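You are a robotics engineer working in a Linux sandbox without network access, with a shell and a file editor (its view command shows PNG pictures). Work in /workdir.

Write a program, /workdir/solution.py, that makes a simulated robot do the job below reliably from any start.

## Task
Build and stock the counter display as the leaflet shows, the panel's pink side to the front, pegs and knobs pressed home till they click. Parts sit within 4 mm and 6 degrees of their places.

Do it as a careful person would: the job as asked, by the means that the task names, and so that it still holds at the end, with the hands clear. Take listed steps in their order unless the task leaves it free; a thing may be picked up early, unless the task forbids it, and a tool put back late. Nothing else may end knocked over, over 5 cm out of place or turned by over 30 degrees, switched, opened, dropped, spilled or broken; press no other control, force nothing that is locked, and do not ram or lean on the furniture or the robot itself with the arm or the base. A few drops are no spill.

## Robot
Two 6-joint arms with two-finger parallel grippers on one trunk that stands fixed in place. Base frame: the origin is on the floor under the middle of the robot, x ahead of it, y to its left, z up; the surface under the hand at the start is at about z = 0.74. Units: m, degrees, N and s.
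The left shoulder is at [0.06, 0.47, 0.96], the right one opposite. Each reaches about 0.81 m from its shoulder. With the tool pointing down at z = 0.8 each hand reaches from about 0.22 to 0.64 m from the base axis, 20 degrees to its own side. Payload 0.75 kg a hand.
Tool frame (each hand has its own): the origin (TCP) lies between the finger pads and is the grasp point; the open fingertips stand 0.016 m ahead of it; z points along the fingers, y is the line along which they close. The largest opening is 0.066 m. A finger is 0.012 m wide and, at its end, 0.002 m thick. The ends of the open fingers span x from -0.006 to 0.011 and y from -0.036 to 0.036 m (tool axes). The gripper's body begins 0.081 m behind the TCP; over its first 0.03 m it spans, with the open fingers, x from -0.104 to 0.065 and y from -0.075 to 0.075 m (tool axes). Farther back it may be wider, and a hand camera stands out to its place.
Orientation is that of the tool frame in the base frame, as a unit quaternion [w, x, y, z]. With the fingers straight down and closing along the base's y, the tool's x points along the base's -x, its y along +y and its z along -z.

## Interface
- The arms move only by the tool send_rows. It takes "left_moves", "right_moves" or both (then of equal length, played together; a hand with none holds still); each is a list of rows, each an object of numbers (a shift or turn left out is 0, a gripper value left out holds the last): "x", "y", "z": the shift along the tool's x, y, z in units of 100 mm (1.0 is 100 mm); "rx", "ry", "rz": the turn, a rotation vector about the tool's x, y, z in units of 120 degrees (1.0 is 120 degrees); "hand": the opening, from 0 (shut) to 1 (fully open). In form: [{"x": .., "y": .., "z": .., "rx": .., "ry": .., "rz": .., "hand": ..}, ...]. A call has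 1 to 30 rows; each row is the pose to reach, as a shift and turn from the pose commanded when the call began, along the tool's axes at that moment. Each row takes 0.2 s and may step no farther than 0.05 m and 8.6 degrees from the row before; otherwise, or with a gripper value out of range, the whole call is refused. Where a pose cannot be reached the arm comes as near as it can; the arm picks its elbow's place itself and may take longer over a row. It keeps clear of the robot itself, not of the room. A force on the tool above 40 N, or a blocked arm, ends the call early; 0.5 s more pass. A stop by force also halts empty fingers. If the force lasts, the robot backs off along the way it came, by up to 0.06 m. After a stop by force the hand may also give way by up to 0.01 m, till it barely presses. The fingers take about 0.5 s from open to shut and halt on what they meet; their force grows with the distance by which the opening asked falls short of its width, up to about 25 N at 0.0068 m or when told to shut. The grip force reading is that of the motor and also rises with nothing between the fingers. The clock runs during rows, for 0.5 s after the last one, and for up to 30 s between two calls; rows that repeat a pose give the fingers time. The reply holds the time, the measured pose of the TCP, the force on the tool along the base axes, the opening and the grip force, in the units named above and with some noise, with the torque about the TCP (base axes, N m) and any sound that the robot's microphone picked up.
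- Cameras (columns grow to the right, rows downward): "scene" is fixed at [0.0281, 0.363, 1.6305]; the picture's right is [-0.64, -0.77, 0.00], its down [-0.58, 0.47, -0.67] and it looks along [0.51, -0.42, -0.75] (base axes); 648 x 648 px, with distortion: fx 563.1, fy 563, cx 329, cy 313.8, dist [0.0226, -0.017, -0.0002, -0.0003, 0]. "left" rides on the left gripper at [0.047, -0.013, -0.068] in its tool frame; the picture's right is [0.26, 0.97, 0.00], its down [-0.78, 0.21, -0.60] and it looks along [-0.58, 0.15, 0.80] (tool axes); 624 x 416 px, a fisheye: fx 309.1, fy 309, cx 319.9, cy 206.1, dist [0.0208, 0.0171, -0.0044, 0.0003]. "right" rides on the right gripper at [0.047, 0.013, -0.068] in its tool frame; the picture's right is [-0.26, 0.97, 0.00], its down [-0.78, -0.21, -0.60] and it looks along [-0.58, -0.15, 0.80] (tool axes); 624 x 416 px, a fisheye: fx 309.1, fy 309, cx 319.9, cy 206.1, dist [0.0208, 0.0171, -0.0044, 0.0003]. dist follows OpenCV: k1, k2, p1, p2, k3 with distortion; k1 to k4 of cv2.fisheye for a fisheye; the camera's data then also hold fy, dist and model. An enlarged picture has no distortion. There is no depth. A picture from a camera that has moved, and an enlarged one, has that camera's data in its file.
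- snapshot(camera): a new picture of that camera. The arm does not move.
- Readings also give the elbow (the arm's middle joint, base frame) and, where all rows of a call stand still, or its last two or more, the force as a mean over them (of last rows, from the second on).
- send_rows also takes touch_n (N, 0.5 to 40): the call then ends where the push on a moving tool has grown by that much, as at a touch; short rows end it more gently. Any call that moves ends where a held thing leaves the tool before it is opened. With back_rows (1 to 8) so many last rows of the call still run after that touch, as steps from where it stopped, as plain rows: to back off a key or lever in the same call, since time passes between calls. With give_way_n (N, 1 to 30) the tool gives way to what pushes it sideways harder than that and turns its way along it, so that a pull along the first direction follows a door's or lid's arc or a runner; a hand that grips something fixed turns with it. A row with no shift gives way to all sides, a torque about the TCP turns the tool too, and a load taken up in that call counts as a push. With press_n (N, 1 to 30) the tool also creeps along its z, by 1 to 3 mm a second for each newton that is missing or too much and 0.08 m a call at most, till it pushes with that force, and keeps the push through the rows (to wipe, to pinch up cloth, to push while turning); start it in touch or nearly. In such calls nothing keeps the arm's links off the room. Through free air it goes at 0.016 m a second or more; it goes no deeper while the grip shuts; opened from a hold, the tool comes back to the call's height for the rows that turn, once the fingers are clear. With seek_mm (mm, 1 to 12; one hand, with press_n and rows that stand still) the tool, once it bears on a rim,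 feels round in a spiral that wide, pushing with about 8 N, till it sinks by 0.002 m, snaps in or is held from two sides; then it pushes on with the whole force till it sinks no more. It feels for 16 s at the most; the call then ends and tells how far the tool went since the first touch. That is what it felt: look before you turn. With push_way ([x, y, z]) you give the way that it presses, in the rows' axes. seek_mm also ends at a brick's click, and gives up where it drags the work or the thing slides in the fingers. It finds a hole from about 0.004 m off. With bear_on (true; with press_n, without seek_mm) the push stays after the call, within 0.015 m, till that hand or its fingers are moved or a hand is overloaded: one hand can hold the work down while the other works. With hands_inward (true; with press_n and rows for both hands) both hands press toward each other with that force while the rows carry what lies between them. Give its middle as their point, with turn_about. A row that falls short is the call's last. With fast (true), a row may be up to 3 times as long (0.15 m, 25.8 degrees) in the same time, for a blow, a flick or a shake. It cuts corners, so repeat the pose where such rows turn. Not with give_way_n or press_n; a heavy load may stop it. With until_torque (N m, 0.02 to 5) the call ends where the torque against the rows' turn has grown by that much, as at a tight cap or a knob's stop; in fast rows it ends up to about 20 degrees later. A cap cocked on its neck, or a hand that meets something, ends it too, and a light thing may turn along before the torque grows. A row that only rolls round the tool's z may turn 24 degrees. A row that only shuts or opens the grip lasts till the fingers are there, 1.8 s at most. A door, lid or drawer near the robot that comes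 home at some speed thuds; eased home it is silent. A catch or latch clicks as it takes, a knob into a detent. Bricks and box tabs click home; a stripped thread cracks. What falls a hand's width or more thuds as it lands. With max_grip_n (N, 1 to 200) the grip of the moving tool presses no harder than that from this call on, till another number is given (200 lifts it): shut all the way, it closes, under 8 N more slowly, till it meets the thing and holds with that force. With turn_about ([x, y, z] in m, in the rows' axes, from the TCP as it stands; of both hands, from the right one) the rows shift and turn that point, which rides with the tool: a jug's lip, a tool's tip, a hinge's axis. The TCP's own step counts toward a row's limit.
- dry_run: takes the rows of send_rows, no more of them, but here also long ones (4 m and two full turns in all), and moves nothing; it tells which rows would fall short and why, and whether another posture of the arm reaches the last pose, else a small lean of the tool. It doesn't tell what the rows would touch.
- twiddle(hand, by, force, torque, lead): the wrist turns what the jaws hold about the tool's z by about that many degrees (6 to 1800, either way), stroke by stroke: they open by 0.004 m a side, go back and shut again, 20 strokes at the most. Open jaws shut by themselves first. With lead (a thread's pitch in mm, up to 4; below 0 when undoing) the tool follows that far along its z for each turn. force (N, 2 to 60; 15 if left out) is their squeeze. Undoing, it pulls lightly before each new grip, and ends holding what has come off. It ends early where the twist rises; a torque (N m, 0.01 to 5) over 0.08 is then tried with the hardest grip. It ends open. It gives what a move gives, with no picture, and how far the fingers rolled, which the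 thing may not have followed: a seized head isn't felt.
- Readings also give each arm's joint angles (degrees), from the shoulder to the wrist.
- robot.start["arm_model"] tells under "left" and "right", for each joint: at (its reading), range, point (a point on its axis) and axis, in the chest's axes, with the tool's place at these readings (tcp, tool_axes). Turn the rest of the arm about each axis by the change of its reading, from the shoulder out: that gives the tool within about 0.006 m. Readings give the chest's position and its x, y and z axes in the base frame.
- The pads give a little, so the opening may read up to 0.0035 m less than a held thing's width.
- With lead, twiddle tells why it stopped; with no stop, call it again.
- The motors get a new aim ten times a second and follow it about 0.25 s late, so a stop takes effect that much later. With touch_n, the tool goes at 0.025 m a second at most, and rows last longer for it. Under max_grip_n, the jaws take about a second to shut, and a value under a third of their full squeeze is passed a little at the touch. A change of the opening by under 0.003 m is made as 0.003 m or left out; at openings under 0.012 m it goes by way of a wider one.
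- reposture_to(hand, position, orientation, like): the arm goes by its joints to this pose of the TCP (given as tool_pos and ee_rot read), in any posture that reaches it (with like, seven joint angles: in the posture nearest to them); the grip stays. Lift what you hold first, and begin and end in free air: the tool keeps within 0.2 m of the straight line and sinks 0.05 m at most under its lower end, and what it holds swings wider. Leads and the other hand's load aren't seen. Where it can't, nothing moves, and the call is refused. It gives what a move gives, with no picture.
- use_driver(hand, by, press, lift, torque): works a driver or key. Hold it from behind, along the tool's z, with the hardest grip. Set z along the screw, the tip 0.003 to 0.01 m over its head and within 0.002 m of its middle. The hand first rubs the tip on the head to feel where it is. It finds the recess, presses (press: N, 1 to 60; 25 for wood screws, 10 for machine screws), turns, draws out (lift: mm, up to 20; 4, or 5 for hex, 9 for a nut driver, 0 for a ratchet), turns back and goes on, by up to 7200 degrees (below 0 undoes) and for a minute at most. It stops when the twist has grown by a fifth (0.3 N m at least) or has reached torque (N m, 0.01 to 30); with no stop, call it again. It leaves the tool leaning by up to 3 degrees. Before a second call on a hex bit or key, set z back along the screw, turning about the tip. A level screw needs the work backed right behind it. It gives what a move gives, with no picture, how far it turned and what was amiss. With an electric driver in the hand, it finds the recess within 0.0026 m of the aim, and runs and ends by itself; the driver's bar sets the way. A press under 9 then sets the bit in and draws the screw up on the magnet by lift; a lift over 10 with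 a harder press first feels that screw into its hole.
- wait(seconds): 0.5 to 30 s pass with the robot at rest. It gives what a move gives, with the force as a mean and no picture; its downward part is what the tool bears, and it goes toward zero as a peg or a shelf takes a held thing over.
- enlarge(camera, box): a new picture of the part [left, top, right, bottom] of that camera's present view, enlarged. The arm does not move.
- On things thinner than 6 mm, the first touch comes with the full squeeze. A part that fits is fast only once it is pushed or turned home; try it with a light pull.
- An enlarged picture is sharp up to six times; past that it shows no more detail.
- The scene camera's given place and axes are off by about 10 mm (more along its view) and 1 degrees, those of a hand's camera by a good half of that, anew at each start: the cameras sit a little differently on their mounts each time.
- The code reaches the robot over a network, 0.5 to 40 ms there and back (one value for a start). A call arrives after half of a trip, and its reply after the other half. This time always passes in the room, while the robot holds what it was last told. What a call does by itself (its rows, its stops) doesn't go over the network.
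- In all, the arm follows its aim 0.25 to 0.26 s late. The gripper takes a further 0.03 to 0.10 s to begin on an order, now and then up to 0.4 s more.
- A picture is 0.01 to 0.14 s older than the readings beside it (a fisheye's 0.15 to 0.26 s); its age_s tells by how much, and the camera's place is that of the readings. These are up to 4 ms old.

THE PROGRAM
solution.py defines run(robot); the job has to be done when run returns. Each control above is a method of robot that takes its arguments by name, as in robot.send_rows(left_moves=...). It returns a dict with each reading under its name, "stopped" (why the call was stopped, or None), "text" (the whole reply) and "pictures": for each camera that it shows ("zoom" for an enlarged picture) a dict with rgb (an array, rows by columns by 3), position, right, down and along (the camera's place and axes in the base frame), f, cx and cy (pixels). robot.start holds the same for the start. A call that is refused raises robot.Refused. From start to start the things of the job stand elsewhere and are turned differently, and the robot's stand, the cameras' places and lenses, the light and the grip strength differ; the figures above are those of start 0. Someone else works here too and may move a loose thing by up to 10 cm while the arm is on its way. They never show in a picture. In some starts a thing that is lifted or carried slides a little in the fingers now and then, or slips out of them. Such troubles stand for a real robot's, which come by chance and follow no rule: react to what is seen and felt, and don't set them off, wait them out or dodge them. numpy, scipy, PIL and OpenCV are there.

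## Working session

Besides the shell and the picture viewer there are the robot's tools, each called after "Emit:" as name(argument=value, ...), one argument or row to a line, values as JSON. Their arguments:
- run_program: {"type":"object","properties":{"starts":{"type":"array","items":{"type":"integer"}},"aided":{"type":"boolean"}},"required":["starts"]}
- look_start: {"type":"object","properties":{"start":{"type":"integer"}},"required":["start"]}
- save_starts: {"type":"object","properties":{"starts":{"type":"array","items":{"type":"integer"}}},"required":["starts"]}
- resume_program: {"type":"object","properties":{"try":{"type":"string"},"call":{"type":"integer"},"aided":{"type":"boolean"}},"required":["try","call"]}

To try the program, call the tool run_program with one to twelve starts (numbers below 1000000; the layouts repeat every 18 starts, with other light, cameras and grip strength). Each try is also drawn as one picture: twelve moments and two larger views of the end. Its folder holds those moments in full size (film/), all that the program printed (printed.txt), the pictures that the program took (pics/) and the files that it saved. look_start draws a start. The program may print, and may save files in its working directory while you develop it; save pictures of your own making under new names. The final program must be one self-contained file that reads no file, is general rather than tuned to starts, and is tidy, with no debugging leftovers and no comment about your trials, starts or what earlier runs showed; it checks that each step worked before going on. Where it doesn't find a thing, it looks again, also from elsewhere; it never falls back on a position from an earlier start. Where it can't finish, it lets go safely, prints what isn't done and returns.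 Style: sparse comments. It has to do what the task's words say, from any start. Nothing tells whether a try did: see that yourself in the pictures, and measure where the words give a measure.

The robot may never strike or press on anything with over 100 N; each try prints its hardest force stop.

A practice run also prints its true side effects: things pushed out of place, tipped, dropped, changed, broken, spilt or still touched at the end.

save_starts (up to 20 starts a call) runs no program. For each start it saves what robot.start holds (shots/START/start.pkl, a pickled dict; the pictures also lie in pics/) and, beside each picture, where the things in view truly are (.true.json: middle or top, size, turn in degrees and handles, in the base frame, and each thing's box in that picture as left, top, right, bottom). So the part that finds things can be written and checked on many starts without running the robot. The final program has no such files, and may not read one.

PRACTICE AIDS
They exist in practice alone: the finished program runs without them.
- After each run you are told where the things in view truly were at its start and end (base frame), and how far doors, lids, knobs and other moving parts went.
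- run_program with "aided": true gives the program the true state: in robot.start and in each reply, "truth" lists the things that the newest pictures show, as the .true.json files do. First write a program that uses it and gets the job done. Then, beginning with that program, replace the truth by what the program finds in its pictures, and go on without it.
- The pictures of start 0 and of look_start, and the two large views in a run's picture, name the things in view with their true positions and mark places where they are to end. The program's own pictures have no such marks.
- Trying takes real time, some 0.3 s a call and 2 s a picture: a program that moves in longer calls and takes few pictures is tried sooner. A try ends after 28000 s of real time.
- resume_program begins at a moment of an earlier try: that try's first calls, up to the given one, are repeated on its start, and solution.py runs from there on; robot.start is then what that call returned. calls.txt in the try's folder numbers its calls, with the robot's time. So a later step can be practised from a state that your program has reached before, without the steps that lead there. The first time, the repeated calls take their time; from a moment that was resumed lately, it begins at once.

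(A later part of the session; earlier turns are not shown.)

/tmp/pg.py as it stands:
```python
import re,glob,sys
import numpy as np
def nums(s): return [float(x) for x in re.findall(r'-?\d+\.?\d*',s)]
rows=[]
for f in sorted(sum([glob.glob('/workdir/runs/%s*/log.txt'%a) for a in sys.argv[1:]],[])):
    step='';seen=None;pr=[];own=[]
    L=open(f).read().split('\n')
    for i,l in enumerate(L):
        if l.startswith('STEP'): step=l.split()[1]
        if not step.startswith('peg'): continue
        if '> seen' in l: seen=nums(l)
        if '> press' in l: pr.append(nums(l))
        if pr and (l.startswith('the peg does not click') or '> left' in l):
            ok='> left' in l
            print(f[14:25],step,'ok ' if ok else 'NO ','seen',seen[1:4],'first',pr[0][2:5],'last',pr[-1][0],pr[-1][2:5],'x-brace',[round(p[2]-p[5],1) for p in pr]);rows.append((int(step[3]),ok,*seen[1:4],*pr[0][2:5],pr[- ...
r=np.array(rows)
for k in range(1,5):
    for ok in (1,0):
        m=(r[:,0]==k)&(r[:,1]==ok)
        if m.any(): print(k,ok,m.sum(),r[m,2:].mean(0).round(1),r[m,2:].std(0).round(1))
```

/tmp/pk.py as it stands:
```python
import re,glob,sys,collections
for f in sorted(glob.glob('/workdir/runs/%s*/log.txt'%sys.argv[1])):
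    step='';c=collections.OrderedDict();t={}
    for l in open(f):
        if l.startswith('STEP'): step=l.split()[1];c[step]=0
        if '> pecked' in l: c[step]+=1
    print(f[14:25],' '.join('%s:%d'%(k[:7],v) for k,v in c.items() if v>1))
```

Emit:
run_program(
  starts=[92,93,94,95,96,97,98,99,100,101,102,103],
)

```text
start 92: the program ran to its end; ended at 2120 s after 1113 calls; force stops 3, the hardest at 40 N; side effects: none; picture: runs/076_start92/film.png
truly, at the start (base frame, m): display base middle [0.587, -0.096, 0.757], turned 92.0 degrees; grooved post middle [0.555, 0.28, 0.854], turned -180.0 degrees; grooved post middle [0.555, 0.21, 0.854], turned -180.0 degrees; pink peg panel middle [0.746, 0.2, 0.81], turned -90.0 degrees; header sign middle [0.695, 0.2, 0.769], turned -90.0 degrees; red hair tie card middle [0.625, -0.442, 0.784], turned -90.0 degrees; yellow hair tie card middle [0.565, -0.358, 0.784], turned -90.0 degrees; blue hair tie card middle [0.625, -0.358, 0.784], turned -90.0 degrees; purple hair tie card middle [0.565, -0.442, 0.784], turned -90.0 degrees; black elastics tub middle [0.367, -0.21, 0.761], turned 113.0 degrees; orange elastics tub middle [0.333, -0.005, 0.761], turned -173.0 degrees; green elastics tub middle [0.455, 0.006, 0.761], turned -105.0 degrees; pink post knob middle [0.461, 0.35, 0.752], turned -140.0 degrees; pink post knob middle [0.457, 0.2, 0.76], turned -107.0 degrees; display peg middle [0.466, -0.331, 0.761], turned -90.0 degrees; display peg middle [0.466, -0.377, 0.761], turned -90.0 degrees
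truly, at the end (base frame, m): display base middle [0.341, 0.007, 0.757], turned -86.0 degrees; grooved post middle [0.379, 0.152, 0.859], turned -86.0 degrees; grooved post middle [0.398, -0.131, 0.858], turned 94.0 degrees; pink peg panel middle [0.389, 0.011, 0.84], turned -86.0 degrees; header sign middle [0.389, 0.01, 0.931], turned -86.0 degrees; red hair tie card middle [0.354, 0.101, 0.857], turned -85.0 degrees; yellow hair tie card middle [0.36, 0.04, 0.857], turned -85.0 degrees; blue hair tie card middle [0.363, -0.023, 0.858], turned -85.0 degrees; purple hair tie card middle [0.368, -0.083, 0.857], turned -85.0 degrees; black elastics tub middle [0.297, 0.081, 0.783], turned 85.0 degrees; orange elastics tub middle [0.301, 0.004, 0.783], turned 84.0 degrees; green elastics tub middle [0.307, -0.07, 0.783], turned -89.0 degrees; pink post knob middle [0.379, 0.155, 0.973], turned -167.0 degrees; pink post knob middle [0.398, -0.134, 0.973], turned 45.0 degrees; display peg middle [0.357, 0.102, 0.887], turned -84.0 degrees; display peg middle [0.362, 0.04, 0.887], turned -86.0 degrees
True

start 93: the program ran to its end; ended at 2097 s after 1078 calls; force stops 2, the hardest at 40 N; side effects: none; picture: runs/076_start93/film.png
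truly, at the start (base frame, m): display base middle [0.566, -0.106, 0.757], turned -87.0 degrees; grooved post middle [0.555, 0.28, 0.854], turned -180.0 degrees; grooved post middle [0.555, 0.21, 0.854], turned -180.0 degrees; pink peg panel middle [0.746, 0.2, 0.81], turned -90.0 degrees; header sign middle [0.695, 0.2, 0.769], turned -90.0 degrees; red hair tie card middle [0.625, -0.442, 0.784], turned -90.0 degrees; yellow hair tie card middle [0.565, -0.358, 0.784], turned -90.0 degrees; blue hair tie card middle [0.625, -0.358, 0.784], turned -90.0 degrees; purple hair tie card middle [0.565, -0.442, 0.784], turned -90.0 degrees; black elastics tub middle [0.41, -0.153, 0.761], turned 78.0 degrees; orange elastics tub middle [0.589, 0.129, 0.761], turned -105.0 degrees; green elastics tub middle [0.328, -0.154, 0.761], turned -139.0 degrees; pink post knob middle [0.46, 0.248, 0.76], turned -90.0 degrees; pink post knob middle [0.361, 0.002, 0.752], turned 44.0 degrees; display peg middle [0.466, -0.331, 0.761], turned -90.0 degrees; display peg middle [0.466, -0.377, 0.761], turned -90.0 degrees
truly, at the end (base frame, m): display base middle [0.347, 0.01, 0.757], turned -88.0 degrees; grooved post middle [0.389, 0.154, 0.859], turned -88.0 degrees; grooved post middle [0.401, -0.13, 0.858], turned 92.0 degrees; pink peg panel middle [0.395, 0.013, 0.84], turned -88.0 degrees; header sign middle [0.395, 0.011, 0.931], turned -88.0 degrees; red hair tie card middle [0.363, 0.105, 0.858], turned -86.0 degrees; yellow hair tie card middle [0.369, 0.043, 0.858], turned -87.0 degrees; blue hair tie card middle [0.369, -0.018, 0.857], turned -88.0 degrees; purple hair tie card middle [0.372, -0.081, 0.857], turned -87.0 degrees; black elastics tub middle [0.305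, 0.085, 0.783], turned 51.0 degrees; orange elastics tub middle [0.306, 0.01, 0.783], turned -131.0 degrees; green elastics tub middle [0.309, -0.066, 0.783], turned -68.0 degrees; pink post knob middle [0.389, 0.157, 0.973], turned 144.0 degrees; pink post knob middle [0.401, -0.133, 0.973], turned -24.0 degrees; display peg middle [0.366, 0.105, 0.888], turned -87.0 degrees; display peg middle [0.369, 0.043, 0.888], turned -87.0 degrees
True

start 94: the program ran to its end; ended at 2309 s after 1144 calls; force stops 3, the hardest at 40 N; side effects: none; picture: runs/076_start94/film.png
truly, at the start (base frame, m): display base middle [0.416, -0.096, 0.757], turned 19.0 degrees; grooved post middle [0.555, 0.28, 0.854], turned -180.0 degrees; grooved post middle [0.555, 0.21, 0.854], turned -180.0 degrees; pink peg panel middle [0.746, 0.2, 0.81], turned -90.0 degrees; header sign middle [0.695, 0.2, 0.769], turned -90.0 degrees; red hair tie card middle [0.625, -0.442, 0.784], turned -90.0 degrees; yellow hair tie card middle [0.565, -0.358, 0.784], turned -90.0 degrees; blue hair tie card middle [0.625, -0.358, 0.784], turned -90.0 degrees; purple hair tie card middle [0.565, -0.442, 0.784], turned -90.0 degrees; black elastics tub middle [0.659, -0.135, 0.761], turned -161.0 degrees; orange elastics tub middle [0.388, 0.1, 0.761], turned 110.0 degrees; green elastics tub middle [0.541, 0.079, 0.761], turned -23.0 degrees; pink post knob middle [0.479, 0.28, 0.756], turned -3.0 degrees; pink post knob middle [0.45, 0.069, 0.752], turned -13.0 degrees; display peg middle [0.466, -0.331, 0.761], turned -90.0 degrees; display peg middle [0.466, -0.377, 0.761], turned -90.0 degrees
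truly, at the end (base frame, m): display base middle [0.336, 0.006, 0.757], turned -93.0 degrees; grooved post middle [0.39, 0.146, 0.859], turned -92.0 degrees; grooved post middle [0.378, -0.138, 0.858], turned 88.0 degrees; pink peg panel middle [0.384, 0.006, 0.84], turned -92.0 degrees; header sign middle [0.384, 0.003, 0.931], turned -92.0 degrees; red hair tie card middle [0.359, 0.1, 0.856], turned -91.0 degrees; yellow hair tie card middle [0.357, 0.038, 0.857], turned -91.0 degrees; blue hair tie card middle [0.354, -0.024, 0.857], turned -92.0 degrees; purple hair tie card middle [0.352, -0.086, 0.858], turned -92.0 degrees; black elastics tub middle [0.298, 0.083, 0.783], turned 145.0 degrees; orange elastics tub middle [0.295, 0.007, 0.783], turned -163.0 degrees; green elastics tub middle [0.292, -0.067, 0.783], turned 170.0 degrees; pink post knob middle [0.39, 0.149, 0.973], turned -52.0 degrees; pink post knob middle [0.377, -0.141, 0.973], turned 52.0 degrees; display peg middle [0.362, 0.1, 0.887], turned 83.0 degrees; display peg middle [0.36, 0.038, 0.887], turned -92.0 degrees
True

start 95: the program ran to its end; ended at 2214 s after 1112 calls; force stops 8, the hardest at 40 N; side effects: none; picture: runs/076_start95/film.png
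truly, at the start (base frame, m): display base middle [0.585, -0.051, 0.757], turned -91.0 degrees; grooved post middle [0.555, 0.28, 0.854], turned -180.0 degrees; grooved post middle [0.555, 0.21, 0.854], turned -180.0 degrees; pink peg panel middle [0.746, 0.2, 0.81], turned -90.0 degrees; header sign middle [0.695, 0.2, 0.769], turned -90.0 degrees; red hair tie card middle [0.625, -0.442, 0.784], turned -90.0 degrees; yellow hair tie card middle [0.565, -0.358, 0.784], turned -90.0 degrees; blue hair tie card middle [0.625, -0.358, 0.784], turned -90.0 degrees; purple hair tie card middle [0.565, -0.442, 0.784], turned -90.0 degrees; black elastics tub middle [0.337, 0.014, 0.761], turned 135.0 degrees; orange elastics tub middle [0.682, -0.354, 0.761], turned 120.0 degrees; green elastics tub middle [0.339, 0.193, 0.761], turned 75.0 degrees; pink post knob middle [0.444, 0.238, 0.76], turned 45.0 degrees; pink post knob middle [0.416, 0.014, 0.752], turned 173.0 degrees; display peg middle [0.466, -0.331, 0.761], turned -90.0 degrees; display peg middle [0.466, -0.377, 0.761], turned -90.0 degrees
truly, at the end (base frame, m): display base middle [0.338, 0.01, 0.757], turned -88.0 degrees; grooved post middle [0.381, 0.154, 0.859], turned -88.0 degrees; grooved post middle [0.39, -0.131, 0.858], turned 92.0 degrees; pink peg panel middle [0.385, 0.013, 0.84], turned -88.0 degrees; header sign middle [0.385, 0.013, 0.931], turned -88.0 degrees; red hair tie card middle [0.355, 0.105, 0.858], turned -87.0 degrees; yellow hair tie card middle [0.355, 0.045, 0.857], turned -87.0 degrees; blue hair tie card middle [0.358, -0.019, 0.857], turned -86.0 degrees; purple hair tie card middle [0.362, -0.081, 0.857], turned -87.0 degrees; black elastics tub middle [0.295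, 0.084, 0.783], turned 14.0 degrees; orange elastics tub middle [0.297, 0.008, 0.783], turned 153.0 degrees; green elastics tub middle [0.3, -0.065, 0.783], turned -156.0 degrees; pink post knob middle [0.38, 0.157, 0.973], turned 93.0 degrees; pink post knob middle [0.39, -0.134, 0.973], turned 7.0 degrees; display peg middle [0.357, 0.105, 0.888], turned -87.0 degrees; display peg middle [0.359, 0.044, 0.887], turned -89.0 degrees
True

start 96: the program ran to its end; ended at 2223 s after 1077 calls; force stops 1, the hardest at 40 N; side effects: none; picture: runs/076_start96/film.png
truly, at the start (base frame, m): display base middle [0.577, -0.071, 0.757], turned 90.0 degrees; grooved post middle [0.555, 0.28, 0.854], turned -180.0 degrees; grooved post middle [0.555, 0.21, 0.854], turned -180.0 degrees; pink peg panel middle [0.746, 0.2, 0.81], turned -90.0 degrees; header sign middle [0.695, 0.2, 0.769], turned -90.0 degrees; red hair tie card middle [0.625, -0.442, 0.784], turned -90.0 degrees; yellow hair tie card middle [0.565, -0.358, 0.784], turned -90.0 degrees; blue hair tie card middle [0.625, -0.358, 0.784], turned -90.0 degrees; purple hair tie card middle [0.565, -0.442, 0.784], turned -90.0 degrees; black elastics tub middle [0.393, 0.206, 0.761], turned 9.0 degrees; orange elastics tub middle [0.376, -0.051, 0.761], turned 50.0 degrees; green elastics tub middle [0.393, 0.124, 0.761], turned -21.0 degrees; pink post knob middle [0.46, 0.248, 0.76], turned -90.0 degrees; pink post knob middle [0.427, 0.019, 0.752], turned 119.0 degrees; display peg middle [0.466, -0.331, 0.761], turned -90.0 degrees; display peg middle [0.466, -0.377, 0.761], turned -90.0 degrees
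truly, at the end (base frame, m): display base middle [0.336, 0.007, 0.757], turned -90.0 degrees; grooved post middle [0.383, 0.149, 0.858], turned -90.0 degrees; grooved post middle [0.384, -0.136, 0.858], turned 90.0 degrees; pink peg panel middle [0.384, 0.008, 0.84], turned -90.0 degrees; header sign middle [0.383, 0.006, 0.931], turned -90.0 degrees; red hair tie card middle [0.356, 0.102, 0.857], turned -89.0 degrees; yellow hair tie card middle [0.357, 0.04, 0.857], turned -89.0 degrees; blue hair tie card middle [0.355, -0.023, 0.857], turned -90.0 degrees; purple hair tie card middle [0.357, -0.084, 0.857], turned -90.0 degrees; black elastics tub middle [0.296, 0.082, 0.783], turned -62.0 degrees; orange elastics tub middle [0.297, 0.007, 0.783], turned 167.0 degrees; green elastics tub middle [0.295, -0.068, 0.783], turned -110.0 degrees; pink post knob middle [0.383, 0.152, 0.973], turned -118.0 degrees; pink post knob middle [0.384, -0.139, 0.973], turned 26.0 degrees; display peg middle [0.358, 0.101, 0.887], turned -89.0 degrees; display peg middle [0.358, 0.039, 0.887], turned -89.0 degrees
True

start 97: the program ran to its end; ended at 830 s after 363 calls; force stops 0; side effects: show post is still touched; picture: runs/076_start97/film.png
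truly, at the start (base frame, m): display base middle [0.593, -0.125, 0.757], turned -93.0 degrees; grooved post middle [0.555, 0.28, 0.854], turned -180.0 degrees; grooved post middle [0.555, 0.21, 0.854], turned -180.0 degrees; pink peg panel middle [0.746, 0.2, 0.81], turned -90.0 degrees; header sign middle [0.695, 0.2, 0.769], turned -90.0 degrees; red hair tie card middle [0.625, -0.442, 0.784], turned -90.0 degrees; yellow hair tie card middle [0.565, -0.358, 0.784], turned -90.0 degrees; blue hair tie card middle [0.625, -0.358, 0.784], turned -90.0 degrees; purple hair tie card middle [0.565, -0.442, 0.784], turned -90.0 degrees; black elastics tub middle [0.414, -0.186, 0.761], turned -135.0 degrees; orange elastics tub middle [0.426, -0.077, 0.761], turned 47.0 degrees; green elastics tub middle [0.57, 0.105, 0.761], turned 68.0 degrees; pink post knob middle [0.457, 0.251, 0.76], turned -91.0 degrees; pink post knob middle [0.457, 0.197, 0.76], turned -93.0 degrees; display peg middle [0.466, -0.331, 0.761], turned -90.0 degrees; display peg middle [0.466, -0.377, 0.761], turned -90.0 degrees
truly, at the end (base frame, m): display base middle [0.336, 0.009, 0.757], turned -88.0 degrees; grooved post middle [0.555, 0.28, 0.854], turned -180.0 degrees; grooved post middle [0.389, -0.132, 0.859], turned 92.0 degrees; pink peg panel middle [0.746, 0.2, 0.81], turned -90.0 degrees; header sign middle [0.695, 0.2, 0.769], turned -90.0 degrees; red hair tie card middle [0.625, -0.442, 0.784], turned -90.0 degrees; yellow hair tie card middle [0.565, -0.358, 0.784], turned -90.0 degrees; blue hair tie card middle [0.625, -0.358, 0.784], turned -90.0 degrees; purple hair tie card middle [0.565, -0.442, 0.784], turned -90.0 degrees; black elastics tub middle [0.26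, -0.282, 0.761], turned 81.0 degrees; orange elastics tub middle [0.278, 0.257, 0.761], turned -65.0 degrees; green elastics tub middle [0.378, 0.258, 0.761], turned -52.0 degrees; pink post knob middle [0.457, 0.197, 0.76], turned -93.0 degrees; display peg middle [0.466, -0.331, 0.761], turned -90.0 degrees; display peg middle [0.466, -0.377, 0.761], turned -90.0 degrees; display peg middle [0.466, -0.423, 0.761], turned -90.0 degrees
FAILED rightpost lib.Trouble: given up after 6 tries
False

start 98: the program ran to its end; ended at 2402 s after 1159 calls; force stops 1, the hardest at 40 N; side effects: none; picture: runs/076_start98/film.png
truly, at the start (base frame, m): display base middle [0.581, -0.135, 0.757], turned -88.0 degrees; grooved post middle [0.555, 0.28, 0.854], turned -180.0 degrees; grooved post middle [0.555, 0.21, 0.854], turned -180.0 degrees; pink peg panel middle [0.746, 0.2, 0.81], turned -90.0 degrees; header sign middle [0.695, 0.2, 0.769], turned -90.0 degrees; red hair tie card middle [0.625, -0.442, 0.784], turned -90.0 degrees; yellow hair tie card middle [0.565, -0.358, 0.784], turned -90.0 degrees; blue hair tie card middle [0.625, -0.358, 0.784], turned -90.0 degrees; purple hair tie card middle [0.565, -0.442, 0.784], turned -90.0 degrees; black elastics tub middle [0.612, 0.084, 0.761], turned -1.0 degrees; orange elastics tub middle [0.452, -0.023, 0.761], turned -113.0 degrees; green elastics tub middle [0.398, 0.327, 0.761], turned -108.0 degrees; pink post knob middle [0.45, 0.242, 0.76], turned -169.0 degrees; pink post knob middle [0.455, 0.185, 0.76], turned -163.0 degrees; display peg middle [0.466, -0.331, 0.761], turned -90.0 degrees; display peg middle [0.466, -0.377, 0.761], turned -90.0 degrees
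truly, at the end (base frame, m): display base middle [0.336, 0.011, 0.757], turned -88.0 degrees; grooved post middle [0.378, 0.155, 0.859], turned -88.0 degrees; grooved post middle [0.39, -0.129, 0.858], turned 92.0 degrees; pink peg panel middle [0.384, 0.013, 0.84], turned -87.0 degrees; header sign middle [0.384, 0.014, 0.931], turned -87.0 degrees; red hair tie card middle [0.352, 0.104, 0.855], turned -87.0 degrees; yellow hair tie card middle [0.356, 0.043, 0.857], turned -86.0 degrees; blue hair tie card middle [0.359, -0.019, 0.857], turned -87.0 degrees; purple hair tie card middle [0.362, -0.08, 0.858], turned -87.0 degrees; black elastics tub middle [0.294, 0.085, 0.783], turned -129.0 degrees; orange elastics tub middle [0.296, 0.008, 0.783], turned 1.0 degrees; green elastics tub middle [0.299, -0.066, 0.783], turned -157.0 degrees; pink post knob middle [0.377, 0.158, 0.973], turned -178.0 degrees; pink post knob middle [0.39, -0.132, 0.973], turned -104.0 degrees; display peg middle [0.354, 0.105, 0.885], turned -66.0 degrees; display peg middle [0.357, 0.043, 0.887], turned -86.0 degrees
True

start 99: the program ran to its end; ended at 2416 s after 1210 calls; force stops 1, the hardest at 40 N; side effects: none; picture: runs/076_start99/film.png
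truly, at the start (base frame, m): display base middle [0.64, -0.129, 0.757], turned 98.0 degrees; grooved post middle [0.555, 0.28, 0.854], turned -180.0 degrees; grooved post middle [0.555, 0.21, 0.854], turned -180.0 degrees; pink peg panel middle [0.746, 0.2, 0.81], turned -90.0 degrees; header sign middle [0.695, 0.2, 0.769], turned -90.0 degrees; red hair tie card middle [0.625, -0.442, 0.784], turned -90.0 degrees; yellow hair tie card middle [0.565, -0.358, 0.784], turned -90.0 degrees; blue hair tie card middle [0.625, -0.358, 0.784], turned -90.0 degrees; purple hair tie card middle [0.565, -0.442, 0.784], turned -90.0 degrees; black elastics tub middle [0.516, 0.097, 0.761], turned -58.0 degrees; orange elastics tub middle [0.503, -0.26, 0.761], turned -177.0 degrees; green elastics tub middle [0.375, -0.324, 0.761], turned 89.0 degrees; pink post knob middle [0.402, 0.293, 0.752], turned 83.0 degrees; pink post knob middle [0.458, 0.104, 0.752], turned -138.0 degrees; display peg middle [0.466, -0.331, 0.761], turned -90.0 degrees; display peg middle [0.466, -0.377, 0.761], turned -90.0 degrees
truly, at the end (base frame, m): display base middle [0.342, 0.011, 0.757], turned -88.0 degrees; grooved post middle [0.384, 0.155, 0.859], turned -88.0 degrees; grooved post middle [0.396, -0.129, 0.858], turned 92.0 degrees; pink peg panel middle [0.39, 0.013, 0.84], turned -88.0 degrees; header sign middle [0.39, 0.012, 0.931], turned -88.0 degrees; red hair tie card middle [0.358, 0.106, 0.858], turned -87.0 degrees; yellow hair tie card middle [0.361, 0.043, 0.857], turned -88.0 degrees; blue hair tie card middle [0.365, -0.02, 0.857], turned -87.0 degrees; purple hair tie card middle [0.367, -0.081, 0.858], turned -88.0 degrees; black elastics tub middle [0.299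, 0.083, 0.783], turned 57.0 degrees; orange elastics tub middle [0.303, 0.009, 0.783], turned -145.0 degrees; green elastics tub middle [0.306, -0.064, 0.783], turned 81.0 degrees; pink post knob middle [0.384, 0.158, 0.973], turned 115.0 degrees; pink post knob middle [0.396, -0.132, 0.973], turned 117.0 degrees; display peg middle [0.361, 0.105, 0.888], turned -87.0 degrees; display peg middle [0.364, 0.043, 0.887], turned -86.0 degrees
True

start 100: the program ran to its end; ended at 2171 s after 1112 calls; force stops 1, the hardest at 40 N; side effects: none; picture: runs/076_start100/film.png
truly, at the start (base frame, m): display base middle [0.531, -0.115, 0.757], turned 85.0 degrees; grooved post middle [0.555, 0.28, 0.854], turned -180.0 degrees; grooved post middle [0.555, 0.21, 0.854], turned -180.0 degrees; pink peg panel middle [0.746, 0.2, 0.81], turned -90.0 degrees; header sign middle [0.695, 0.2, 0.769], turned -90.0 degrees; red hair tie card middle [0.625, -0.442, 0.784], turned -90.0 degrees; yellow hair tie card middle [0.565, -0.358, 0.784], turned -90.0 degrees; blue hair tie card middle [0.625, -0.358, 0.784], turned -90.0 degrees; purple hair tie card middle [0.565, -0.442, 0.784], turned -90.0 degrees; black elastics tub middle [0.361, -0.264, 0.761], turned -139.0 degrees; orange elastics tub middle [0.381, -0.408, 0.761], turned 151.0 degrees; green elastics tub middle [0.398, 0.005, 0.761], turned 162.0 degrees; pink post knob middle [0.46, 0.248, 0.76], turned -90.0 degrees; pink post knob middle [0.327, 0.016, 0.752], turned -31.0 degrees; display peg middle [0.466, -0.331, 0.761], turned -90.0 degrees; display peg middle [0.466, -0.377, 0.761], turned -90.0 degrees
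truly, at the end (base frame, m): display base middle [0.341, 0.01, 0.757], turned -88.0 degrees; grooved post middle [0.382, 0.155, 0.859], turned -87.0 degrees; grooved post middle [0.395, -0.129, 0.858], turned 93.0 degrees; pink peg panel middle [0.389, 0.014, 0.84], turned -87.0 degrees; header sign middle [0.388, 0.014, 0.931], turned -88.0 degrees; red hair tie card middle [0.357, 0.106, 0.857], turned -87.0 degrees; yellow hair tie card middle [0.36, 0.044, 0.857], turned -87.0 degrees; blue hair tie card middle [0.362, -0.018, 0.857], turned -87.0 degrees; purple hair tie card middle [0.365, -0.08, 0.857], turned -87.0 degrees; black elastics tub middle [0.299, 0.084, 0.783], turned -125.0 degrees; orange elastics tub middle [0.3, 0.01, 0.783], turned -157.0 degrees; green elastics tub middle [0.303, -0.065, 0.783], turned 175.0 degrees; pink post knob middle [0.382, 0.158, 0.973], turned -58.0 degrees; pink post knob middle [0.395, -0.132, 0.973], turned -118.0 degrees; display peg middle [0.359, 0.106, 0.887], turned -87.0 degrees; display peg middle [0.362, 0.044, 0.888], turned -87.0 degrees
True

start 101: the program ran to its end; ended at 2391 s after 1208 calls; force stops 5, the hardest at 40 N; side effects: none; picture: runs/076_start101/film.png
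truly, at the start (base frame, m): display base middle [0.354, -0.033, 0.757], turned -180.0 degrees; grooved post middle [0.555, 0.28, 0.854], turned -180.0 degrees; grooved post middle [0.555, 0.21, 0.854], turned -180.0 degrees; pink peg panel middle [0.746, 0.2, 0.81], turned -90.0 degrees; header sign middle [0.695, 0.2, 0.769], turned -90.0 degrees; red hair tie card middle [0.625, -0.442, 0.784], turned -90.0 degrees; yellow hair tie card middle [0.565, -0.358, 0.784], turned -90.0 degrees; blue hair tie card middle [0.625, -0.358, 0.784], turned -90.0 degrees; purple hair tie card middle [0.565, -0.442, 0.784], turned -90.0 degrees; black elastics tub middle [0.362, 0.131, 0.761], turned 100.0 degrees; orange elastics tub middle [0.392, -0.16, 0.761], turned 13.0 degrees; green elastics tub middle [0.615, 0.18, 0.761], turned 121.0 degrees; pink post knob middle [0.504, 0.343, 0.754], turned 42.0 degrees; pink post knob middle [0.464, 0.235, 0.76], turned 71.0 degrees; display peg middle [0.466, -0.331, 0.761], turned -90.0 degrees; display peg middle [0.466, -0.377, 0.761], turned -90.0 degrees
truly, at the end (base frame, m): display base middle [0.345, 0.013, 0.757], turned -91.0 degrees; grooved post middle [0.396, 0.154, 0.858], turned -92.0 degrees; grooved post middle [0.389, -0.13, 0.858], turned 89.0 degrees; pink peg panel middle [0.393, 0.012, 0.84], turned -91.0 degrees; header sign middle [0.392, 0.01, 0.931], turned -91.0 degrees; red hair tie card middle [0.366, 0.106, 0.857], turned -91.0 degrees; yellow hair tie card middle [0.364, 0.043, 0.857], turned -90.0 degrees; blue hair tie card middle [0.364, -0.018, 0.857], turned -91.0 degrees; purple hair tie card middle [0.362, -0.082, 0.857], turned -90.0 degrees; black elastics tub middle [0.307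, 0.09, 0.783], turned -93.0 degrees; orange elastics tub middle [0.305, 0.015, 0.783], turned -16.0 degrees; green elastics tub middle [0.304, -0.062, 0.783], turned 109.0 degrees; pink post knob middle [0.396, 0.157, 0.973], turned -88.0 degrees; pink post knob middle [0.389, -0.133, 0.973], turned 74.0 degrees; display peg middle [0.37, 0.105, 0.887], turned -90.0 degrees; display peg middle [0.368, 0.043, 0.887], turned -91.0 degrees
True

start 102: the program ran to its end; ended at 2368 s after 1142 calls; force stops 2, the hardest at 40 N; side effects: none; picture: runs/076_start102/film.png
truly, at the start (base frame, m): display base middle [0.605, -0.123, 0.757], turned -84.0 degrees; grooved post middle [0.555, 0.28, 0.854], turned -180.0 degrees; grooved post middle [0.555, 0.21, 0.854], turned -180.0 degrees; pink peg panel middle [0.746, 0.2, 0.81], turned -90.0 degrees; header sign middle [0.695, 0.2, 0.769], turned -90.0 degrees; red hair tie card middle [0.625, -0.442, 0.784], turned -90.0 degrees; yellow hair tie card middle [0.565, -0.358, 0.784], turned -90.0 degrees; blue hair tie card middle [0.625, -0.358, 0.784], turned -90.0 degrees; purple hair tie card middle [0.565, -0.442, 0.784], turned -90.0 degrees; black elastics tub middle [0.421, -0.162, 0.761], turned 88.0 degrees; orange elastics tub middle [0.455, -0.254, 0.761], turned -89.0 degrees; green elastics tub middle [0.296, -0.088, 0.761], turned -178.0 degrees; pink post knob middle [0.348, 0.211, 0.752], turned 81.0 degrees; pink post knob middle [0.459, 0.196, 0.76], turned -94.0 degrees; display peg middle [0.466, -0.331, 0.761], turned -90.0 degrees; display peg middle [0.466, -0.377, 0.761], turned -90.0 degrees
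truly, at the end (base frame, m): display base middle [0.34, 0.003, 0.757], turned -90.0 degrees; grooved post middle [0.388, 0.145, 0.858], turned -90.0 degrees; grooved post middle [0.388, -0.139, 0.858], turned 90.0 degrees; pink peg panel middle [0.388, 0.002, 0.84], turned -90.0 degrees; header sign middle [0.388, 0.002, 0.931], turned -90.0 degrees; red hair tie card middle [0.36, 0.096, 0.857], turned -89.0 degrees; yellow hair tie card middle [0.36, 0.033, 0.857], turned -90.0 degrees; blue hair tie card middle [0.361, -0.028, 0.858], turned -90.0 degrees; purple hair tie card middle [0.36, -0.09, 0.857], turned -90.0 degrees; black elastics tub middle [0.301, 0.078, 0.783], turned 19.0 degrees; orange elastics tub middle [0.3, 0.004, 0.783], turned 60.0 degrees; green elastics tub middle [0.3, -0.073, 0.783], turned 151.0 degrees; pink post knob middle [0.388, 0.148, 0.973], turned -63.0 degrees; pink post knob middle [0.388, -0.142, 0.973], turned -178.0 degrees; display peg middle [0.363, 0.095, 0.887], turned -88.0 degrees; display peg middle [0.363, 0.033, 0.887], turned -90.0 degrees
True

start 103: the program ran to its end; ended at 1940 s after 991 calls; force stops 4, the hardest at 40 N; side effects: none; picture: runs/076_start103/film.png
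truly, at the start (base frame, m): display base middle [0.547, -0.081, 0.757], turned -74.0 degrees; grooved post middle [0.555, 0.28, 0.854], turned -180.0 degrees; grooved post middle [0.555, 0.21, 0.854], turned -180.0 degrees; pink peg panel middle [0.746, 0.2, 0.81], turned -90.0 degrees; header sign middle [0.695, 0.2, 0.769], turned -90.0 degrees; red hair tie card middle [0.625, -0.442, 0.784], turned -90.0 degrees; yellow hair tie card middle [0.565, -0.358, 0.784], turned -90.0 degrees; blue hair tie card middle [0.625, -0.358, 0.784], turned -90.0 degrees; purple hair tie card middle [0.565, -0.442, 0.784], turned -90.0 degrees; black elastics tub middle [0.348, -0.373, 0.761], turned 83.0 degrees; orange elastics tub middle [0.344, -0.209, 0.761], turned -3.0 degrees; green elastics tub middle [0.358, -0.065, 0.761], turned -90.0 degrees; pink post knob middle [0.378, 0.301, 0.752], turned -71.0 degrees; pink post knob middle [0.443, 0.202, 0.76], turned 103.0 degrees; display peg middle [0.466, -0.331, 0.761], turned -90.0 degrees; display peg middle [0.466, -0.377, 0.761], turned -90.0 degrees
truly, at the end (base frame, m): display base middle [0.344, 0.012, 0.757], turned -87.0 degrees; grooved post middle [0.385, 0.156, 0.859], turned -87.0 degrees; grooved post middle [0.399, -0.128, 0.858], turned 93.0 degrees; pink peg panel middle [0.392, 0.016, 0.84], turned -87.0 degrees; header sign middle [0.392, 0.013, 0.931], turned -87.0 degrees; red hair tie card middle [0.362, 0.107, 0.857], turned -86.0 degrees; yellow hair tie card middle [0.361, 0.045, 0.857], turned -86.0 degrees; blue hair tie card middle [0.366, -0.017, 0.858], turned -86.0 degrees; purple hair tie card middle [0.37, -0.078, 0.858], turned -88.0 degrees; black elastics tub middle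 [0.3, 0.085, 0.783], turned -145.0 degrees; orange elastics tub middle [0.304, 0.009, 0.783], turned 47.0 degrees; green elastics tub middle [0.308, -0.066, 0.783], turned -78.0 degrees; pink post knob middle [0.385, 0.159, 0.973], turned -16.0 degrees; pink post knob middle [0.399, -0.131, 0.973], turned 19.0 degrees; display peg middle [0.362, 0.107, 0.887], turned -86.0 degrees; display peg middle [0.365, 0.046, 0.887], turned -86.0 degrees
True
```

```bash
cd /workdir; ./st 076 0 | cut -c1-130; python3 /tmp/pk.py 076; python3 /tmp/pg.py 076 | tail -6;  ./l 076_start97 150 | awk '/^STEP rightpost/{f=1} f' | grep -v "^#\|eased" | sed 's/ sd \[[^]]*\]//' | head -40
```

```text
== runs/076_start100 True | STEP drawingback t=2163.7 08:59:47 calls 1112
   rightknob: the knob does not click
== runs/076_start101 True | STEP drawingback t=2383.8 09:04:46 calls 1208
   placingthebase: the orange tub is not where it was
   leftknob: the knob does not go in
   leftknob: the knob does not go in
== runs/076_start102 True | STEP drawingback t=2361.0 09:03:20 calls 1142
   yellowcard: the fingers missed the yellow card
   header: the fingers missed the header
   greentub: the left hand finds no place to look from
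   greentub: the left hand finds no place to look from
== runs/076_start103 True | STEP drawingback t=1932.3 08:55:04 calls 991
== runs/076_start92 True | STEP drawingback t=2112.9 08:58:21 calls 1113
== runs/076_start93 True | STEP drawingback t=2089.4 08:58:01 calls 1078
== runs/076_start94 True | STEP drawingback t=2301.9 09:01:34 calls 1144
== runs/076_start95 True | STEP drawingback t=2207.2 09:00:24 calls 1112
   placingthebase: the base is not where it was
   header: the header is not where it was
== runs/076_start96 True | STEP drawingback t=2215.7 09:00:41 calls 1077
   placingthebase: the orange tub is not where it was
   leftpost: no free way for the right arm
== runs/076_start97 False | STEP rightpost t=398.2 08:28:29 calls 363
   placingthebase: the orange tub is not where it was
   rightpost: the post does not go home
   rightpost: the post does not go home
   rightpost: the post does not go home
   rightpost: the post does not go home
   rightpost: the post does not go home
   rightpost: the post does not go home
   rightpost: lib.Trouble: given up after 6 tries
== runs/076_start98 True | STEP drawingback t=2394.8 09:03:53 calls 1159
   rightknob: the knob does not click
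   rightknob: out of the left arm's reach
   rightknob: no way to set the knob down
== runs/076_start99 True | STEP drawingback t=2408.6 09:03:38 calls 1210
   leftpost: the right hand finds no place to look from
   leftpost: the post does not go home
   leftpost: the post does not go home
076_start10 leftpos:3 peg3:2 rightkn:3
076_start10 peg1:2 peg4:2 leftkno:17
076_start10 rightpo:3 peg3:2 header:3
076_start10 header:2 blacktu:2
076_start92 rightpo:3 peg1:2 peg3:2 oranget:2
076_start93 peg1:2 peg4:2
076_start94 peg2:2
076_start95 rightpo:2 leftpos:2 peg2:4
076_start96 rightpo:2 purplec:2
076_start97 rightpo:10
076_start98 peg1:2 header:2 leftkno:3 rightkn:3
076_start99 leftpos:3
076_start99 peg3 ok  seen [-0.0, 0.5, 0.3] first [0.1, -0.1, 0.3] last 14.5 [5.3, -0.8, -0.2] x-brace [0.3, 1.2, 1.6, 2.7, 3.8, 7.1]
076_start99 peg4 ok  seen [-0.0, 0.0, 0.4] first [0.1, 0.1, -0.2] last 17.0 [5.5, -0.7, -0.1] x-brace [0.4, 1.5, 1.9, 2.1, 3.8, 4.2, 7.7]
1 1 11 [ 0.2  0.  -0.2  0.1  1.4 -0.  16.5  5.   0.8 -0.4] [0.4 0.3 1.1 0.3 1.  0.3 1.  0.9 0.8 0.9]
2 1 11 [ 0.2  0.2  0.1 -0.   1.  -0.1 16.1  5.   0.5 -0.3] [0.4 0.4 1.  0.2 0.4 0.3 1.2 0.6 0.5 0.3]
3 1 11 [-0.1  0.3 -0.2 -0.   0.6  0.  15.4  4.9  0.2 -0.1] [0.4 0.2 1.3 0.1 0.6 0.3 1.2 0.6 0.9 0.3]
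4 1 11 [ 0.1  0.1 -0.7  0.3  0.5 -0.1 15.   4.7  0.5 -0.1] [0.5 0.4 1.5 0.3 0.8 0.4 1.4 1.  0.7 0.5]
STEP rightpost t=398.2 08:28:29
GRASP post left [0.9 0.0 -110.0] z [-0.87 0.00 -0.50] x [-0.50 0.00 0.87] 0.85
  > at post [0.1 -0.1 -0.7][-0.1 0.2 -0.0] [38 33 108 -109 37 -40]
  > lift 0 [0.4 0.5 7.2]
  > lift 0 [0.1 0.2 13.3]
  > lift 0 [0.5 1.2 67.1]
  > regarded post aside [3.4 4.8 -0.0] gaps [53.2] tilt [-0.0 -0.4 -0.3]
  > across [0.00 -0.81 0.59] [-0.85 0.18 0.50]
  > seen post aside [-0.9 -0.3 0.0] gaps [5.8] tilt [0.1 0.1 0.1]
  > seen post aside [-1.0 -0.1 0.0] gaps [4.0] tilt [0.1 0.0 0.1]
  > pecked post aside [-0.8 0.3 0.0] gaps [-7.0] tilt [-0.0 -0.1 -0.3]
  > seen post aside [-0.8 0.6 0.0] gaps [-6.8] tilt [-0.0 -0.2 -0.3]
  > pushed post aside [-1.1 -0.5 0.0] gaps [-24.8] tilt [0.0 0.2 -0.2]
  > seen post aside [-1.0 -0.3 0.0] gaps [-24.8] tilt [-0.0 0.1 -0.2]
  > pushed post aside [-0.4 -1.3 0.0] gaps [-24.8] tilt [-0.0 0.2 -0.0]
  > seen post aside [-0.8 -0.7 0.0] gaps [-24.8] tilt [0.2 -0.1 -0.1]
  > pushed post aside [-0.2 -2.1 0.0] gaps [-24.7] tilt [0.2 0.3 0.2]
  > seen post aside [-0.7 -1.4 0.0] gaps [-24.7] tilt [0.4 -0.1 0.1]
the post does not go home
  > regarded post aside [1.0 -2.3 -0.0] gaps [50.8] tilt [0.1 0.1 0.0]
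  > across [-0.22 -0.73 0.64] [0.86 -0.33 0.39]
  > seen post aside [-0.6 2.3 0.0] gaps [4.0] tilt [0.2 -0.2 -0.3]
  > seen post aside [-1.1 3.2 0.0] gaps [2.2] tilt [0.2 -0.4 -0.4]
  > pecked post aside [1.0 -3.9 -0.0] gaps [-0.9] tilt [-0.2 0.9 -0.0]
  > seen post aside [0.5 -2.3 -0.0] gaps [-0.4] tilt [0.0 0.3 -0.3]
  > lead [-0.4 0.7 0.0]
  > seen post aside [0.4 -0.3 -0.0] gaps [9.0] tilt [-0.0 0.1 -0.1]
  > pecked post aside [-0.4 -0.9 0.0] gaps [-4.0] tilt [-0.1 0.3 -0.0]
  > seen post aside [-0.1 -0.9 0.0] gaps [-3.9] tilt [-0.2 0.3 0.1]
  > pushed post aside [-0.3 -1.7 0.0] gaps [-24.4] tilt [-0.0 0.5 0.1]
  > seen post aside [-0.5 -1.1 0.0] gaps [-24.3] tilt [0.2 0.0 -0.1]
  > pushed post aside [-0.2 -2.1 -0.0] gaps [-24.4] tilt [0.1 0.5 0.0]
  > seen post aside [-0.5 -1.3 0.0] gaps [-24.4] tilt [0.3 -0.0 -0.0]
  > pushed post aside [0.2 -2.0 -0.0] gaps [-24.5] tilt [0.1 0.3 0.1]
  > seen post aside [-0.2 -0.9 0.0] gaps [-24.5] tilt [0.3 -0.2 -0.0]
the post does not go home
  > regarded post aside [1.3 0.4 -0.0] gaps [49.5] tilt [-0.2 -0.1 -0.2]
  > across [-0.03 -0.82 0.57] [0.72 -0.20 0.67]
  > seen post aside [-0.9 0.7 0.0] gaps [4.9] tilt [0.2 0.0 0.4]
  > seen post aside [-1.1 1.7 0.0] gaps [3.0] tilt [0.2 -0.1 0.5]
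```

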